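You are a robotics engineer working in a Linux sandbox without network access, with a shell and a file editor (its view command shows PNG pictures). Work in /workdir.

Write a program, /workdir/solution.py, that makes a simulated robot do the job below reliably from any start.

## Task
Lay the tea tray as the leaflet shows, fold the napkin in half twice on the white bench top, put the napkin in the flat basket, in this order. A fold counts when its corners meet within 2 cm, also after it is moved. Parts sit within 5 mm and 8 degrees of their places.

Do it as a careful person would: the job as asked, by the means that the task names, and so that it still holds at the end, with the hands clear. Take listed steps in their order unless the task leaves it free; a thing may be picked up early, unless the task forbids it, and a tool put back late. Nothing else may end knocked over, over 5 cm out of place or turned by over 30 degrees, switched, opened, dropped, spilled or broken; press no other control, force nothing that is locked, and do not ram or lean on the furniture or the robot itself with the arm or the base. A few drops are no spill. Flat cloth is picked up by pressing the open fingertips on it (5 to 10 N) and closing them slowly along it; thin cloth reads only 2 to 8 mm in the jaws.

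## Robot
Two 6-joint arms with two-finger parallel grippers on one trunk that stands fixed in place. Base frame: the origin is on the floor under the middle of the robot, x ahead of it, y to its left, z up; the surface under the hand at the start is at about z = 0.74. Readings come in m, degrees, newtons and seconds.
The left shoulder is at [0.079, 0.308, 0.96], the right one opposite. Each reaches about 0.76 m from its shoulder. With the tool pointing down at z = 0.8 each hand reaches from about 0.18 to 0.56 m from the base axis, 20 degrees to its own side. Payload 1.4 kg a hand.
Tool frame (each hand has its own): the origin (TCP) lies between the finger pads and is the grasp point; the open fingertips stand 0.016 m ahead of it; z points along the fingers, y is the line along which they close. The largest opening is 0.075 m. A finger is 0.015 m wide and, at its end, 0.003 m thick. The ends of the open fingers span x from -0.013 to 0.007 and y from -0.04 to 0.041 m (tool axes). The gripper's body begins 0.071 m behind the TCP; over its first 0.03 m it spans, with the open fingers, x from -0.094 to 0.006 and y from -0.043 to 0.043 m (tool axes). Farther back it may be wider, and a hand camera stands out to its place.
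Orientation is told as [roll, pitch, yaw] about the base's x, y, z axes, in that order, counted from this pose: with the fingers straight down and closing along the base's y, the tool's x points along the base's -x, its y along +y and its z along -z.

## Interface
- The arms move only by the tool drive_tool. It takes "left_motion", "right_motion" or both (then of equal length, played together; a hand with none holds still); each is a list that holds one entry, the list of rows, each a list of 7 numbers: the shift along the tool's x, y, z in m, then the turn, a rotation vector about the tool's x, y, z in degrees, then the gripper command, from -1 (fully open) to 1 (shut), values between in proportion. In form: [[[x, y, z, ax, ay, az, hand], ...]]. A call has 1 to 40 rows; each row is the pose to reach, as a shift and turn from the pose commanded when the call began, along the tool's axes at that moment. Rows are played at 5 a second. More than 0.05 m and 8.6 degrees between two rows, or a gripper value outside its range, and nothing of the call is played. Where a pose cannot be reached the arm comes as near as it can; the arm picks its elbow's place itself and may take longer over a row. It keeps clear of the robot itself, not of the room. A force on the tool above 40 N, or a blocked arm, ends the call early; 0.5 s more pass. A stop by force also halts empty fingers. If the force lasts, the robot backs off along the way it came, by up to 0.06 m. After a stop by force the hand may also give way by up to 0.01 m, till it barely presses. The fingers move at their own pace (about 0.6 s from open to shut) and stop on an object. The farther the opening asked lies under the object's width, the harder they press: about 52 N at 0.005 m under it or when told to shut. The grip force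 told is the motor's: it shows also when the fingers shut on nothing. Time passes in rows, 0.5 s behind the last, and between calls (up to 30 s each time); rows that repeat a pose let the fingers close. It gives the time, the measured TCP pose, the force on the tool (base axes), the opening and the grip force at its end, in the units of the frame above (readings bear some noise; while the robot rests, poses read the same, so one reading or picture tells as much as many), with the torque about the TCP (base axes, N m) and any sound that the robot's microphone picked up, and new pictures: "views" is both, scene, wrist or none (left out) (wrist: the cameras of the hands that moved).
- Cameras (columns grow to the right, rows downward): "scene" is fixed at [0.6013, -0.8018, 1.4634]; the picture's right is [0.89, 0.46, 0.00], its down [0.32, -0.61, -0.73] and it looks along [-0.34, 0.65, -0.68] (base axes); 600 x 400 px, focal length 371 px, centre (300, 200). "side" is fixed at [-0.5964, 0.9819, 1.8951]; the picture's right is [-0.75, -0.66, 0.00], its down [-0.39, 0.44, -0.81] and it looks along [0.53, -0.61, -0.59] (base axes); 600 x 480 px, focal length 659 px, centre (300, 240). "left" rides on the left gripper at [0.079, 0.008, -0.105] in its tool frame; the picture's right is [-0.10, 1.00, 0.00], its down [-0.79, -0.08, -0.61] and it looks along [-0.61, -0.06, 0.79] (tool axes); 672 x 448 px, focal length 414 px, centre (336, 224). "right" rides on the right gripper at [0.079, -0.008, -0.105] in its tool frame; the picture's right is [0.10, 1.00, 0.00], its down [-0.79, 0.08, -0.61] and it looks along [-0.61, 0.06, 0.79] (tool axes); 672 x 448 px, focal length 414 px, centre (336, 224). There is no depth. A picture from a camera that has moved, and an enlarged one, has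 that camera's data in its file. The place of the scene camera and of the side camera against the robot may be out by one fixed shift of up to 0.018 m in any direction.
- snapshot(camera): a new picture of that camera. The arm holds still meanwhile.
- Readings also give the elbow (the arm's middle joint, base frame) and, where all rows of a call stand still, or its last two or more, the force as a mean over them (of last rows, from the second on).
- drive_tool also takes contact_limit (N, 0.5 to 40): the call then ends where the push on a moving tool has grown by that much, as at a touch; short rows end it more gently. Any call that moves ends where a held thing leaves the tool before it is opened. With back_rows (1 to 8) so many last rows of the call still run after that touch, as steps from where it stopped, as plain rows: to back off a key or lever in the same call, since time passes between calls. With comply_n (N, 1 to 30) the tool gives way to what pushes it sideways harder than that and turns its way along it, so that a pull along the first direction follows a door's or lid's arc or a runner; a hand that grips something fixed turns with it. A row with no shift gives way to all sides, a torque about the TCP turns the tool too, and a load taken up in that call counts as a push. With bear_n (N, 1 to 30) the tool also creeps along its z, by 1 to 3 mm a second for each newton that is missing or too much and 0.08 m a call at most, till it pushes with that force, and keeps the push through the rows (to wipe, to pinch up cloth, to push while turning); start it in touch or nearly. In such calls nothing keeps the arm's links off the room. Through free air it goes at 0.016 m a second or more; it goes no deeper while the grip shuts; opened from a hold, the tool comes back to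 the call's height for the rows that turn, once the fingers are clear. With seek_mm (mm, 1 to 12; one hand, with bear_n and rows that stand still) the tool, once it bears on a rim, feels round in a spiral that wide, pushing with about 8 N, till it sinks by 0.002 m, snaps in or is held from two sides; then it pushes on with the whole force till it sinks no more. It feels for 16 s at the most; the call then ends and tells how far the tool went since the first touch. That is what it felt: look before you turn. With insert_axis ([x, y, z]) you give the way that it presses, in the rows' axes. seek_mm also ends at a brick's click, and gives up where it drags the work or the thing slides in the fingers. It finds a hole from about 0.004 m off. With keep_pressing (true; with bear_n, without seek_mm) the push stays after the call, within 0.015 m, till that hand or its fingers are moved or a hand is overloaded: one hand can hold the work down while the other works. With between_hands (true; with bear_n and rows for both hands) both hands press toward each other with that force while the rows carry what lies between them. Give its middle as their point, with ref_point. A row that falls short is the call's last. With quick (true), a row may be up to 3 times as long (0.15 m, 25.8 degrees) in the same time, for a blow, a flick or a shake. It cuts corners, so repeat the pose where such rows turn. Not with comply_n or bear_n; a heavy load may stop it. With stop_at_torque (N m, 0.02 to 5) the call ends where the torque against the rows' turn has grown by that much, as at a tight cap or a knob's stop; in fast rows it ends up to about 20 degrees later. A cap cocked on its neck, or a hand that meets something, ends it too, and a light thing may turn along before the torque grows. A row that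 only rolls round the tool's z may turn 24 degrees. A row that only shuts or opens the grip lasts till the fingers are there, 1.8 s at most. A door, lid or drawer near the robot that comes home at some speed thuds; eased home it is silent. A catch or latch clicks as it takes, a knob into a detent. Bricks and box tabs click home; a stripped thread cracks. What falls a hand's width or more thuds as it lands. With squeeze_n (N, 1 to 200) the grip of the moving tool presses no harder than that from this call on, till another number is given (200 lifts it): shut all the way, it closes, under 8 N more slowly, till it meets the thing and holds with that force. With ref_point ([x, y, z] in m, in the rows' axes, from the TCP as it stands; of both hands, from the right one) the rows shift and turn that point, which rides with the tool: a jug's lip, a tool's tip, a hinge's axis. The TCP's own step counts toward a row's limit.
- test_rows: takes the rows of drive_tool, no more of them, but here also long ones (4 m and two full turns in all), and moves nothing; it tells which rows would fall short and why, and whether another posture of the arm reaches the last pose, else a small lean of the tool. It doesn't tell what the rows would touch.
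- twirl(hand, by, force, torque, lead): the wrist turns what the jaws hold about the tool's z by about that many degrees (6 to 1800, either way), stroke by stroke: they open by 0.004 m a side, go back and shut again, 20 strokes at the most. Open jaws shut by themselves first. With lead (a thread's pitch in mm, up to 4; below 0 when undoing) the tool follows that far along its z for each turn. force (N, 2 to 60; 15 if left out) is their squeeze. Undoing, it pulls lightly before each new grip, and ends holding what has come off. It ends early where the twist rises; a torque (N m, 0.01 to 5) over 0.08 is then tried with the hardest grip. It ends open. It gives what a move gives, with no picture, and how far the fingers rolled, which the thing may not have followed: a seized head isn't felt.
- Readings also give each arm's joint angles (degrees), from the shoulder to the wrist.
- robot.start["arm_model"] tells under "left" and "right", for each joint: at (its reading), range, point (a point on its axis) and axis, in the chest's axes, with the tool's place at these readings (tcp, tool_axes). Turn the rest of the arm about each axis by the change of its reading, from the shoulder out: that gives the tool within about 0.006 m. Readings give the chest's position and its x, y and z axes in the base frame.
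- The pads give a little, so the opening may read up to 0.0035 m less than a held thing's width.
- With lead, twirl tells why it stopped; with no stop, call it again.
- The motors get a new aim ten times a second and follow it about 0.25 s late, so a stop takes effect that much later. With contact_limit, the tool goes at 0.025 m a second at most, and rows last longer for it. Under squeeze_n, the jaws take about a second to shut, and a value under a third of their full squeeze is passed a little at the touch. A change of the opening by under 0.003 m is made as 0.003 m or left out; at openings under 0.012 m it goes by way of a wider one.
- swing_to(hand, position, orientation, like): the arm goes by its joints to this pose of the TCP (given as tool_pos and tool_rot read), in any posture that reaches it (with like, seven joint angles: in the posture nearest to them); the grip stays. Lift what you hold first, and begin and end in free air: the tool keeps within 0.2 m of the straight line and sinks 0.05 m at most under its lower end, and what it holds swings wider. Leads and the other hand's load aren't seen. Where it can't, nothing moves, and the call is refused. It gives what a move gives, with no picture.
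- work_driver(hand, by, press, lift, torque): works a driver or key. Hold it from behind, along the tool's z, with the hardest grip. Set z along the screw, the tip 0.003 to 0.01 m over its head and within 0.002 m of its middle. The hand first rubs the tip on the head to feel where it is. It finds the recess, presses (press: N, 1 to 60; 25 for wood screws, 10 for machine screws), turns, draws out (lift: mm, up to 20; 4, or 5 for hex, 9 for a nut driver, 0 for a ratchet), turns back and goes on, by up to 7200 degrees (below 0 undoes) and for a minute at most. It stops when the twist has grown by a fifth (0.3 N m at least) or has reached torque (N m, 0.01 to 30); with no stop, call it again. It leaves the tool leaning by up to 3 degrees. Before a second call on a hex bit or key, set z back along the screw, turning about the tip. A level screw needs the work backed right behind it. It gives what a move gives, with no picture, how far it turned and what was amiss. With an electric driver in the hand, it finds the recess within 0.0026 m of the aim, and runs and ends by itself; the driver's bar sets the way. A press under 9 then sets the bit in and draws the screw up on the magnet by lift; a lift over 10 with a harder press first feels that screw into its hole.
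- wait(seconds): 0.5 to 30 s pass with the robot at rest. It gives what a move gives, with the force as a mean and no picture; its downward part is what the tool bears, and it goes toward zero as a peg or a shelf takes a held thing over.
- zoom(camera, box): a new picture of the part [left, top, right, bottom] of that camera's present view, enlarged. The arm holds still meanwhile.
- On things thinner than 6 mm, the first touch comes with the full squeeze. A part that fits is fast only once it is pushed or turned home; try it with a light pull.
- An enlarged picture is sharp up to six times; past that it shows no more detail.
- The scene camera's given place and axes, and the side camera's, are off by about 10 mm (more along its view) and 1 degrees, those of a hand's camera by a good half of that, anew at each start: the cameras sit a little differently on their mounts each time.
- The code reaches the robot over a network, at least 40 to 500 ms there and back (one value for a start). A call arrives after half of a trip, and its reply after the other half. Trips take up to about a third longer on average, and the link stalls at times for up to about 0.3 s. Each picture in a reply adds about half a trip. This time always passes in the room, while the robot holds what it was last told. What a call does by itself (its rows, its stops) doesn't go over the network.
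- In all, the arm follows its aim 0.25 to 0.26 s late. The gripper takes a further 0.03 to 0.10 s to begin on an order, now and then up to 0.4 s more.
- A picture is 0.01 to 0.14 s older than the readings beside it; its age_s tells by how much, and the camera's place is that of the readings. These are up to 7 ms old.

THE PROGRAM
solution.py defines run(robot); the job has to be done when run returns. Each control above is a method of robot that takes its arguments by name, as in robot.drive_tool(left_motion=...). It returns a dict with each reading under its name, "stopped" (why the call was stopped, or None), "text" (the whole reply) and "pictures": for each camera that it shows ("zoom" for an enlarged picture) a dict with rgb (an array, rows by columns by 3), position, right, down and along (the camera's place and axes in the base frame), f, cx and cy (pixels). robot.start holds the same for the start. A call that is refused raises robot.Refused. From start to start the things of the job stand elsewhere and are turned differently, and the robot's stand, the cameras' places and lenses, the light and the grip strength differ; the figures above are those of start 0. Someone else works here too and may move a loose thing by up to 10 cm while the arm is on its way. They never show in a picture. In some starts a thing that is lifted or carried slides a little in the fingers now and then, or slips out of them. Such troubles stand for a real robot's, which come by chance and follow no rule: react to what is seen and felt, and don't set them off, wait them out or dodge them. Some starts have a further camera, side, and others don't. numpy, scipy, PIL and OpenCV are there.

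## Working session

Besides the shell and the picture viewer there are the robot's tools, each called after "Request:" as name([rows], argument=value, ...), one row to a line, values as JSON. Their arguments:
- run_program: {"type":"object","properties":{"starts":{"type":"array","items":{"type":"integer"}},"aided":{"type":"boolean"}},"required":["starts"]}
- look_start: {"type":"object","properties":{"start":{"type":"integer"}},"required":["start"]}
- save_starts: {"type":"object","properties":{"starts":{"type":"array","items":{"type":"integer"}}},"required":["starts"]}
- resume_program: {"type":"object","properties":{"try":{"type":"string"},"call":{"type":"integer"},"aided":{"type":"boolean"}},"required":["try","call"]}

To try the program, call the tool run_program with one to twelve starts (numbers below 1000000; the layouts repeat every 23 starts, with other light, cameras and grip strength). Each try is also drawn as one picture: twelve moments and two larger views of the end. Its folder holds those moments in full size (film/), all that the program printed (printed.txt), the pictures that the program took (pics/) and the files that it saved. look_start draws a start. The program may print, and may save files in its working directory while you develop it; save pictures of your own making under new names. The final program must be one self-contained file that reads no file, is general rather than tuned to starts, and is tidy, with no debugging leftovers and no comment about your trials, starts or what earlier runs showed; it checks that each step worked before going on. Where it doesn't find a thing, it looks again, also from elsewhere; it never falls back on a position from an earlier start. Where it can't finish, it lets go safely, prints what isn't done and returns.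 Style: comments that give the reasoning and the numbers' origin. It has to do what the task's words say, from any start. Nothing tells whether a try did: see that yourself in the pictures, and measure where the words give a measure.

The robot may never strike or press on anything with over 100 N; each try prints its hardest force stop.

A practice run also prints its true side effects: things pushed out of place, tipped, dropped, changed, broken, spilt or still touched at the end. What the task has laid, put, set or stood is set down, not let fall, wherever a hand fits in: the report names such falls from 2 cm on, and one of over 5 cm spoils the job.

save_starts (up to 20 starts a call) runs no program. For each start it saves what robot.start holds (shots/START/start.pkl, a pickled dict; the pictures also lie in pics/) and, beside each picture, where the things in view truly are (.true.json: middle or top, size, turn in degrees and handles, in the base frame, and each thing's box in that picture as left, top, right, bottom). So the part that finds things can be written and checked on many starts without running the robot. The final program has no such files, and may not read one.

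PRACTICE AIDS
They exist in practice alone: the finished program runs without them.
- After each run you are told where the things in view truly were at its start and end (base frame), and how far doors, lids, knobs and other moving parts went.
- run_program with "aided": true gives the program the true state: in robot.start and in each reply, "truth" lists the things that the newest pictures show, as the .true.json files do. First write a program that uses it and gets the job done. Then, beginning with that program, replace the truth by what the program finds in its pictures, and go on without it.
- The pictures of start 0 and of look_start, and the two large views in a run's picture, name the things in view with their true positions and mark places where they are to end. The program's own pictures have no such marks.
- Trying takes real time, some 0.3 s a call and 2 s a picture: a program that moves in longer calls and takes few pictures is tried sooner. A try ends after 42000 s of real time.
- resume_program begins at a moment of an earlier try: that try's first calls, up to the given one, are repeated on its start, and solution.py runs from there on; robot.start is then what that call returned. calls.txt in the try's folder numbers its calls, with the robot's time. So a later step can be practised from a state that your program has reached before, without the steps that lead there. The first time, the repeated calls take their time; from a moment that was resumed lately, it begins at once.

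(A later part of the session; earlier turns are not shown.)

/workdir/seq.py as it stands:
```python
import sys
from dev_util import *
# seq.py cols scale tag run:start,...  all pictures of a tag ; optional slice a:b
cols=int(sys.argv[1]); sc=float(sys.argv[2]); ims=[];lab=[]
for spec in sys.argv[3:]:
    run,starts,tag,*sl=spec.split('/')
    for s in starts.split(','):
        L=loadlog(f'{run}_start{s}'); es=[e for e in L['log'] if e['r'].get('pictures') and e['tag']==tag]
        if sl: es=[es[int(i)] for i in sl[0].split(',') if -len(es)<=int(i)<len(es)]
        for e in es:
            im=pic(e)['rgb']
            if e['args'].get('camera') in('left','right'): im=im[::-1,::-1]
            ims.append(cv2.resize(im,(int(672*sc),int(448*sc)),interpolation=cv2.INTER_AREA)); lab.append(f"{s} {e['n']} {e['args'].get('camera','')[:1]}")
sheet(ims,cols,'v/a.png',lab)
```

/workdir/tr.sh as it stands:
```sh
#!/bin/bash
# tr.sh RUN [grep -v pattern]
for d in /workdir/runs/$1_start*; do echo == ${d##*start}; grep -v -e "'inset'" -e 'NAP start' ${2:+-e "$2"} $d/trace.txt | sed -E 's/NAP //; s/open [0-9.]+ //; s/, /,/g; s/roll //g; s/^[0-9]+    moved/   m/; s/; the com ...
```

View /workdir/v/a.png

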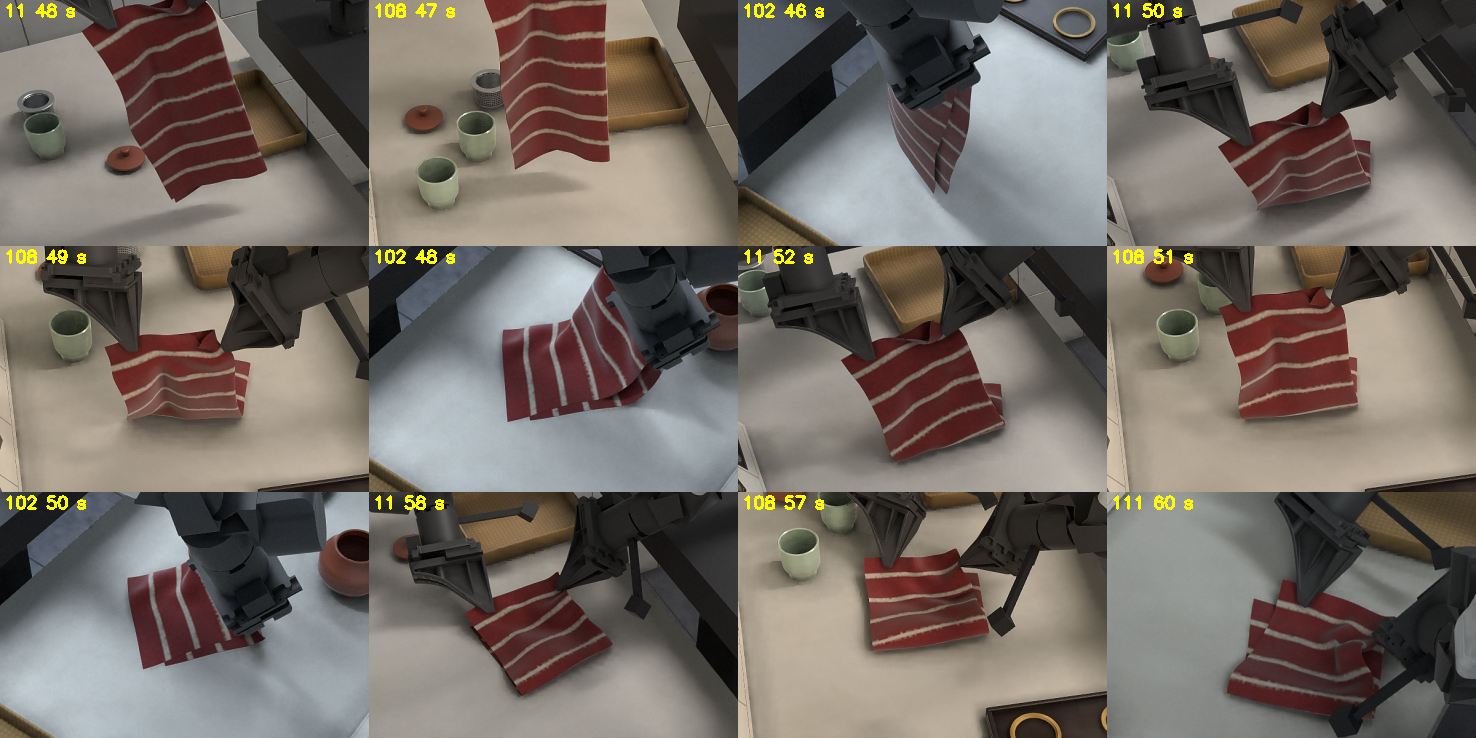

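```bash
cd /workdir; python3 seq.py 4 0.6 036/108/packet 036/108/twist 036/108/held 036/108/turned 036/108/rim 036/108/in 036/108/basket 036/108/funnel 2>&1 | tail -3
```

```text
(no output)
```

View /workdir/v/a.png

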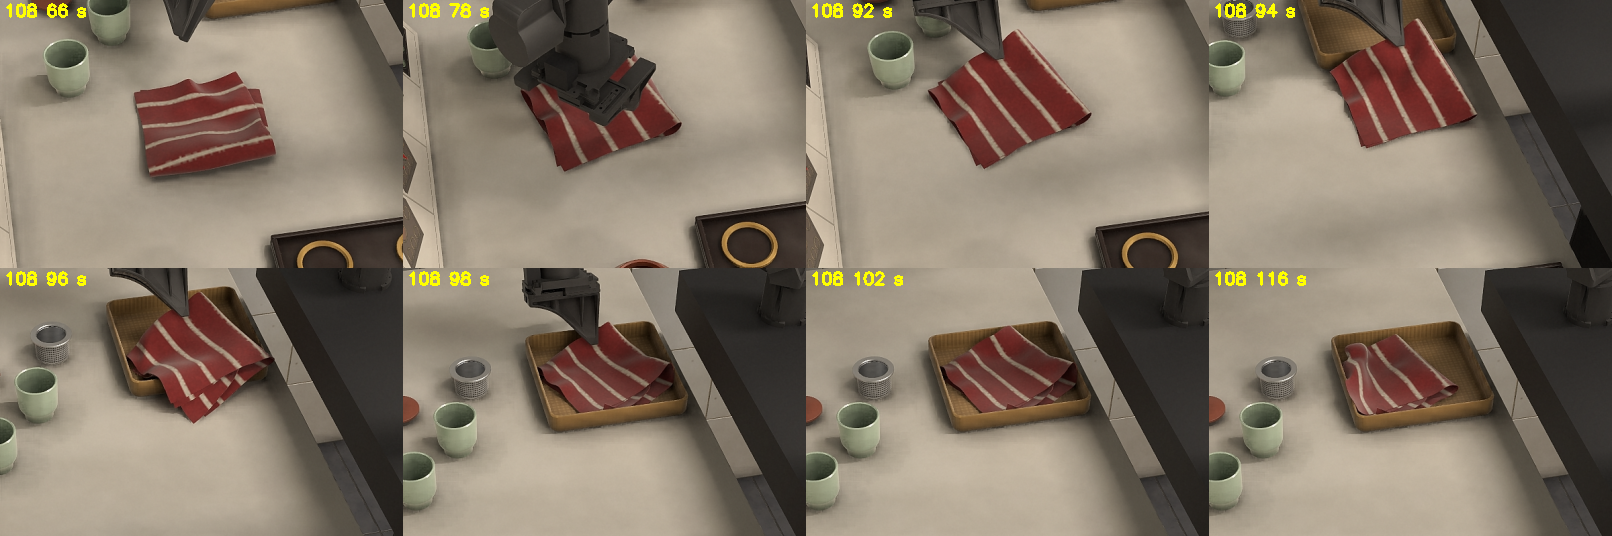

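```bash
cd /workdir; cat exp/carry.py; for r in 033 034; do ./tr.sh $r 'press\|shut l\| up \|touch\|FIRST\|rel\|miss\|pull\|aim\|mid' | cut -c1-130; done | grep -v "draw" | head -150
```

```text
def carry(robot,room,s,high):
    H=room.body.right; f=flap_of(s); u,v=f.u,f.v; C=nap(robot); d=lambda g:np.degrees(g[3:]).round().astype(int)
    N=at_height(C.mean(0),BENCH); k=room.basket; way=min(k.yaw+np.arange(-4,5)*np.pi/2,key=lambda t:abs(t-np.pi/2)); w=flat(way); nose=N-.143*u-.072*v
    def style(tilt,spin):
        g=grip(H,nose+.013*u+.003*UP,s.way+np.pi/2,20,tilt,spin); op=g.shifted(.008*UP); st=[(.048,[op.shifted(-.02*u)]),(.048,[op]),(0.,[g.shifted(.03*UP-.005*u)._replace(lean=rad(l)) for l in (40,30,20)])]
        for a,z,leans in((.135,high,(45,35,25)),(.08,high,(45,35,25)),(0,.05,(40,30,20)),(-.05,.04,(30,20,10)),(-.06,.02,(30,20,10))):
            st.append((.03*(z<.021),[grip(H,at_height(k.place+a*w,BENCH+z),way,l,tilt,spin) for l in leans]))
        return abs(tilt),st
    st=plan(room,[[style(t,90) for t in (0,-10,-20,10)]])
    if not st: raise Trouble('no carry %s'%WHY[-8:])
    a,lv=tube_grip(room,st[0][0],st[1][0],.048); st=[[g.shifted(lv*UP)] for g, in st]
    def say(label):
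        C=nap(robot); R=about_z(way-np.pi/2); trace(label,*[np.round((C[i]-C[0])@R*1e3).astype(int) for i in (3,2,1)],'max %d'%(cdist(C,C).max()*1e3),((C[0]-k.place)@R*1e3).round())
    move(room,[[a],st[2]],.008); say('LIFT %.1f'%(H.gap*1e3)); picture(robot,'held',nose+.06*u)
    move(room,st[2:5],.012); say('rim'); picture(robot,'rim',k.place+.12*w); move(room,st[4:],.012); say('laid'); picture(robot,'laid',k.place)
    jaws(room,st[-1],st[-1],.004,.03); move(room,[st[-1],[st[-1][0].backed(.05)]],.008); room.park(H); say('BASKET'); picture(robot,'basket',k.place)
== 100
21 F1 bR[7,150,1] tR[-5,146,1] bL[310,133,1] tL[296,163,1] 40.0 40.0
21 SECOND [0.382,0.005,0.74] A [20,-25,90] [45,12,-90] B [28,0,140] [20,0,140] sp 22
37 fin bR[1,126,7] tR[-10,122,21] bL[303,135,1] tL[285,163,1] 1.8 75.1
43 in bR[1,126,7] tR[-10,123,22] bL[303,135,1] tL[285,163,1] 1.8 63.9
46 grip bR[4,131,10] tR[-4,133,26] bL[284,143,1] tL[266,169,1] 1.8 2.2
48 top bR[147,139,96] tR[147,138,115] bL[291,140,1] tL[277,168,1] 1.8 2.2
55 down bR[242,144,16] tR[244,139,37] bL[302,134,0] tL[290,162,1] 1.8 2.2
58 A off bR[238,161,17] tR[240,156,37] bL[299,153,1] tL[283,180,1] 30.1 2.2
59 B open bR[270,172,33] tR[309,164,14] bL[298,152,1] tL[283,179,1] 30.1 39.8
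62 PACKET bR[289,169,30] tR[310,166,7] bL[298,152,1] tL[283,179,1] 74.9 74.7
62 max 34
77 LIFT 1.6 [24,-21,0] [16,8,2] [19,-24,10] max 33 [175.,444.,1.]
79 rim [26,-17,0] [16,15,4] [23,-23,9] max 38 [65.,197.,1.]
81 laid [25,-14,0] [-11,48,11] [23,-16,1] max 72 [63.,74.,5.]
85 BASKET [25,-14,0] [-12,48,11] [23,-15,1] max 72 [63.,74.,5.]
== 101
21 F1 bR[5,146,1] tR[-3,150,2] bL[309,143,1] tL[298,153,1] 40.3 40.0
21 moved plan
21 SECOND [0.438,-0.14,0.74] A [20,-35,90] [45,-12,-90] B [40,0,140] [0,-12,140] sp 17
36 fin bR[7,117,6] tR[-2,122,8] bL[309,146,1] tL[297,156,1] 1.8 75.0
43 in bR[7,116,6] tR[-2,122,8] bL[309,146,1] tL[297,156,1] 1.8 63.9
46 grip bR[15,130,16] tR[5,136,19] bL[286,156,1] tL[283,162,1] 1.8 2.1
48 top bR[147,132,107] tR[142,136,116] bL[287,156,1] tL[284,162,1] 1.8 2.1
55 down bR[255,142,40] tR[252,144,49] bL[306,150,1] tL[305,156,1] 1.8 2.3
57 GAVE UP the left arm does not reach that far ['run2212','run2274','fold22243','move1951','move_pinches2098']
== 102
21 F1 bR[2,140,1] tR[-1,156,1] bL[305,144,1] tL[302,152,1] 40.5 40.2
21 SECOND [0.427,0.008,0.74] A [20,-25,90] [45,0,-90] B [40,0,140] [30,0,140] sp 26
33 fin bR[3,125,7] tR[-1,135,10] bL[304,145,1] tL[300,153,1] 1.8 75.0
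40 in bR[3,125,7] tR[-1,134,10] bL[304,145,1] tL[300,153,1] 1.8 63.9
43 grip bR[19,151,35] tR[13,155,33] bL[306,144,1] tL[302,152,1] 1.8 2.1
45 top bR[148,134,95] tR[144,139,94] bL[303,148,1] tL[298,154,1] 1.8 2.1
52 down bR[261,142,15] tR[258,148,13] bL[332,147,1] tL[327,155,1] 1.8 2.1
55 A off bR[257,170,18] tR[254,176,17] bL[324,182,1] tL[319,189,1] 30.0 2.1
56 B open bR[317,183,3] tR[357,181,3] bL[324,182,1] tL[318,190,1] 30.0 40.2
59 PACKET bR[317,183,6] tR[357,182,6] bL[324,182,1] tL[318,190,1] 75.0 75.0
59 max 39
72 LIFT 1.5 [6,-7,0] [5,32,0] [0,-15,3] max 47 [302.,447.,1.]
74 rim [8,-7,0] [2,32,0] [2,-16,3] max 48 [83.,192.,1.]
76 laid [8,-6,0] [-3,12,23] [4,-14,4] max 33 [65.,77.,5.]
80 BASKET [8,-7,0] [-2,12,18] [4,-14,4] max 30 [65.,77.,5.]
== 103
20 F1 bR[3,144,1] tR[-1,152,2] bL[306,143,1] tL[301,153,1] 40.2 40.2
20 SECOND [0.428,-0.009,0.74] A [20,-12,90] [45,0,-90] B [40,0,120] [30,0,120] sp 18
36 fin bR[2,131,7] tR[-1,140,12] bL[305,143,1] tL[299,153,1] 2.0 74.9
43 in bR[2,131,8] tR[-1,140,12] bL[305,143,1] tL[299,153,1] 2.0 64.0
46 grip bR[9,137,17] tR[4,144,19] bL[294,150,1] tL[292,157,1] 2.0 2.0
48 top bR[157,142,106] tR[155,148,109] bL[295,151,1] tL[293,158,1] 2.0 2.0
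55 down bR[250,153,31] tR[248,153,36] bL[319,150,1] tL[317,158,1] 2.0 2.0
58 A off bR[251,161,32] tR[249,164,36] bL[320,154,1] tL[318,162,1] 30.0 2.0
59 B open bR[315,163,4] tR[349,155,1] bL[320,154,1] tL[318,162,1] 30.0 40.2
62 PACKET bR[315,163,4] tR[349,155,1] bL[320,154,1] tL[318,162,1] 74.9 74.9
62 max 34
73 LIFT 11.7 [7,-2,0] [-1,28,0] [9,-18,5] max 47 [241.,436.,1.]
75 rim [8,-2,0] [0,28,0] [10,-27,2] max 55 [76.,183.,1.]
77 laid [4,1,1] [-13,17,34] [15,-29,5] max 61 [68.,82.,5.]
81 BASKET [4,1,1] [-13,16,34] [15,-28,6] max 59 [68.,82.,5.]
== 104
21 F1 bR[2,145,1] tR[1,151,2] bL[304,151,1] tL[302,145,2] 40.1 40.3
21 SECOND [0.429,-0.069,0.74] A [20,-25,90] [45,0,-90] B [28,0,140] [10,0,140] sp 20
32 fin bR[1,117,2] tR[0,125,3] bL[302,152,1] tL[300,147,2] 1.8 75.1
38 in bR[2,116,2] tR[0,125,3] bL[302,152,1] tL[300,147,2] 1.8 64.1
41 grip bR[10,130,8] tR[5,135,10] bL[297,155,1] tL[295,150,2] 1.8 2.2
43 top bR[152,135,91] tR[149,140,95] bL[293,156,1] tL[290,151,2] 1.8 2.2
50 down bR[250,143,15] tR[246,148,18] bL[313,153,1] tL[310,147,2] 1.6 2.2
53 A off bR[252,166,16] tR[247,170,19] bL[312,181,1] tL[310,174,2] 30.1 2.0
54 B open bR[287,180,13] tR[287,189,12] bL[313,181,1] tL[310,174,2] 30.1 40.3
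57 PACKET bR[294,182,12] tR[292,191,11] bL[315,181,1] tL[313,175,2] 74.9 75.1
57 max 27
72 LIFT 0.0 [-6,1,1] [-2,-25,10] [-9,-19,11] max 27 [340.,400.,1.]
74 rim [-6,1,1] [-2,-25,10] [-9,-19,11] max 27 [340.,400.,1.]
76 laid [-6,1,1] [-2,-25,10] [-9,-19,11] max 27 [340.,400.,1.]
80 BASKET [-6,1,1] [-2,-25,10] [-9,-19,11] max 27 [340.,400.,1.]
== 108
21 F1 bR[3,144,1] tR[-1,152,2] bL[304,150,1] tL[302,146,2] 39.9 40.3
21 SECOND [0.432,-0.054,0.74] A [20,-35,90] [45,-12,-90] B [28,0,120] [30,0,120] sp 25
36 fin bR[5,116,1] tR[4,124,5] bL[305,150,1] tL[303,146,2] 1.8 75.0
44 in bR[9,114,1] tR[7,121,2] bL[305,150,1] tL[303,146,2] 1.8 64.0
47 grip bR[24,132,15] tR[18,136,18] bL[305,150,1] tL[303,146,2] 1.8 1.8
49 top bR[163,140,93] tR[159,146,97] bL[297,154,1] tL[293,149,2] 1.8 1.8
55 down bR[265,142,13] tR[260,147,16] bL[299,154,1] tL[294,147,1] 1.8 1.8
58 A off bR[265,142,14] tR[260,147,16] bL[299,154,1] tL[295,147,2] 29.8 1.8
59 B open bR[291,148,17] tR[319,148,19] bL[299,154,1] tL[295,147,2] 29.8 40.0
62 PACKET bR[294,149,11] tR[321,146,18] bL[300,153,1] tL[296,146,2] 75.0 75.0
62 max 29
77 LIFT 1.6 [-7,-4,1] [-5,22,16] [-3,-11,9] max 33 [238.,436.,1.]
79 rim [-7,-3,1] [-5,30,0] [-5,-11,4] max 41 [87.,168.,1.]
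81 laid [-6,-2,1] [-9,25,14] [-3,-9,5] max 35 [83.,64.,5.]
85 BASKET [-6,-2,1] [-9,25,14] [-2,-8,5] max 34 [83.,64.,5.]
== 11
21 F1 bR[2,144,1] tR[-1,152,2] bL[304,147,1] tL[302,149,1] 40.3 39.9
21 SECOND [0.431,-0.009,0.74] A [20,-25,90] [45,0,-90] B [40,0,120] [30,0,120] sp 28
37 fin bR[2,122,7] tR[0,132,12] bL[303,148,1] tL[300,150,1] 1.8 74.9
43 in bR[2,122,7] tR[0,132,12] bL[303,148,1] tL[300,150,1] 1.8 64.0
44 halt stopped in row 7 (right hand):
47 grip bR[31,116,11] tR[5,138,24] bL[298,151,1] tL[292,155,1] 1.8 2.1
49 top bR[168,122,93] tR[154,142,117] bL[297,152,1] tL[291,156,1] 1.8 2.1
56 down bR[272,134,15] tR[252,152,33] bL[322,151,1] tL[315,156,1] 1.8 2.1
59 A off bR[274,138,16] tR[254,155,33] bL[323,153,1] tL[316,157,1] 29.7 2.1
60 B open bR[309,155,17] tR[352,160,8] bL[329,154,1] tL[322,157,1] 29.7 40.3
63 PACKET bR[309,155,17] tR[352,160,8] bL[329,154,1] tL[322,157,1] 74.9 74.9
63 max 44
77 LIFT 2.1 [4,-5,0] [5,23,0] [-3,-18,16] max 44 [236.,437.,1.]
79 rim [4,-7,0] [2,20,0] [-3,-24,16] max 47 [65.,205.,1.]
81 laid [3,-8,0] [1,18,5] [-4,-24,16] max 43 [68.,76.,5.]
85 BASKET [3,-7,0] [1,19,4] [-4,-22,16] max 43 [68.,75.,5.]
== 111
22 F1 bR[2,146,1] tR[0,150,2] bL[304,150,1] tL[302,146,2] 40.3 40.1
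22 SECOND [0.446,-0.039,0.74] A [20,-25,90] [45,0,-90] B [28,0,140] [30,0,140] sp 19
34 GAVE UP empty ['run2212','run2274','fold22235']
== 19
15 stopped stopped in row 4 (right hand): the held thing left the tool
15 GAVE UP stopped ['run2212','run2270','centre_fold2225','pinch_up1989','nip1987','ease_off1980','move1951']
== 20
21 F1 bR[4,145,1] tR[-2,151,2] bL[306,147,1] tL[300,149,1] 40.3 40.0
21 SECOND [0.489,-0.052,0.74] A [20,-25,90] [45,0,-90] B [28,0,140] [20,-12,140] sp 16
35 fin bR[3,124,7] tR[-2,131,13] bL[304,148,1] tL[297,150,1] 1.8 75.0
42 in bR[3,124,7] tR[-2,131,13] bL[304,148,1] tL[297,150,1] 1.8 64.2
45 grip bR[4,125,7] tR[-2,132,11] bL[304,148,1] tL[297,150,1] 1.8 34.3
47 top bR[152,108,3] tR[178,113,3] bL[291,157,1] tL[284,157,1] 1.8 34.3
48 GAVE UP no grip ['run2212','run2274','fold22240']
== 100
20 F1 bR[2,146,1] tR[-1,150,2] bL[304,149,1] tL[302,147,2] 40.3 39.6
20 SECOND 0 194 [0.413,0.005,0.74] A [20,-35,90] [45,-12,-85] B [35,0,130] [-8,-22,50] sp 24
30 empty
45 empty
47 GAVE UP empty ['run2222','run2317','fold22290']
== 101
20 F1 bR[3,145,1] tR[0,151,2] bL[305,148,1] tL[300,148,1] 40.3 40.0
20 SECOND 1 254 [0.424,-0.134,0.74] A [20,-35,90] [45,0,-70] B [55,0,105] [-8,-10,75] sp 9
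36 fin bR[3,106,1] tR[0,110,3] bL[302,150,1] tL[297,151,1] 1.8 75.0
45 grip bR[15,98,1] tR[48,124,6] bL[303,146,1] tL[297,147,1] 1.8 1.6
48 apex bR[37,59,27] tR[104,137,107] bL[233,102,1] tL[228,103,1] 1.6 1.6
51 GAVE UP no grip ['run2222','run2317','fold22297']
== 102
21 F1 bR[4,142,1] tR[-2,154,1] bL[306,143,1] tL[300,153,1] 40.5 40.2
21 SECOND 0 194 [0.414,0.039,0.74] A [20,-25,90] [45,0,-85] B [35,0,130] [2,-22,50] sp 31
32 fin bR[3,118,4] tR[-1,124,4] bL[305,144,1] tL[298,153,1] 1.8 75.0
42 grip bR[18,141,25] tR[12,145,26] bL[305,144,1] tL[298,153,1] 1.8 2.1
45 apex bR[32,142,142] tR[27,148,145] bL[194,102,1] tL[187,113,1] 1.8 2.1
52 down bR[176,115,35] tR[179,117,39] bL[195,110,1] tL[187,120,1] 1.8 2.1
56 A off bR[176,115,35] tR[179,116,39] bL[195,110,1] tL[187,120,1] 20.4 2.1
57 B open bR[173,121,29] tR[173,119,31] bL[195,110,1] tL[187,120,1] 20.4 15.9
60 PACKET bR[181,123,22] tR[188,124,20] bL[195,110,1] tL[188,120,1] 74.7 75.0
60 max 28
72 LIFT 2.4 [4,-13,0] [7,-12,7] [4,-11,19] max 22 [201.,339.,1.]
74 rim [10,-11,0] [11,-9,6] [8,-6,20] max 22 [69.,186.,1.]
76 laid [10,-15,0] [-2,17,0] [2,-6,6] max 34 [74.,67.,5.]
80 BASKET [10,-15,0] [-2,17,0] [2,-5,6] max 34 [74.,67.,5.]
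```

```bash
cd /workdir; python3 seq.py 4 0.55 036/108,11/apexB 036/108,11/apexA 036/108,11/midB 036/108,11/downB 036/108/lowB 036/104,11,2/enter 2>&1 | tail -3
```

```text
(no output)
```

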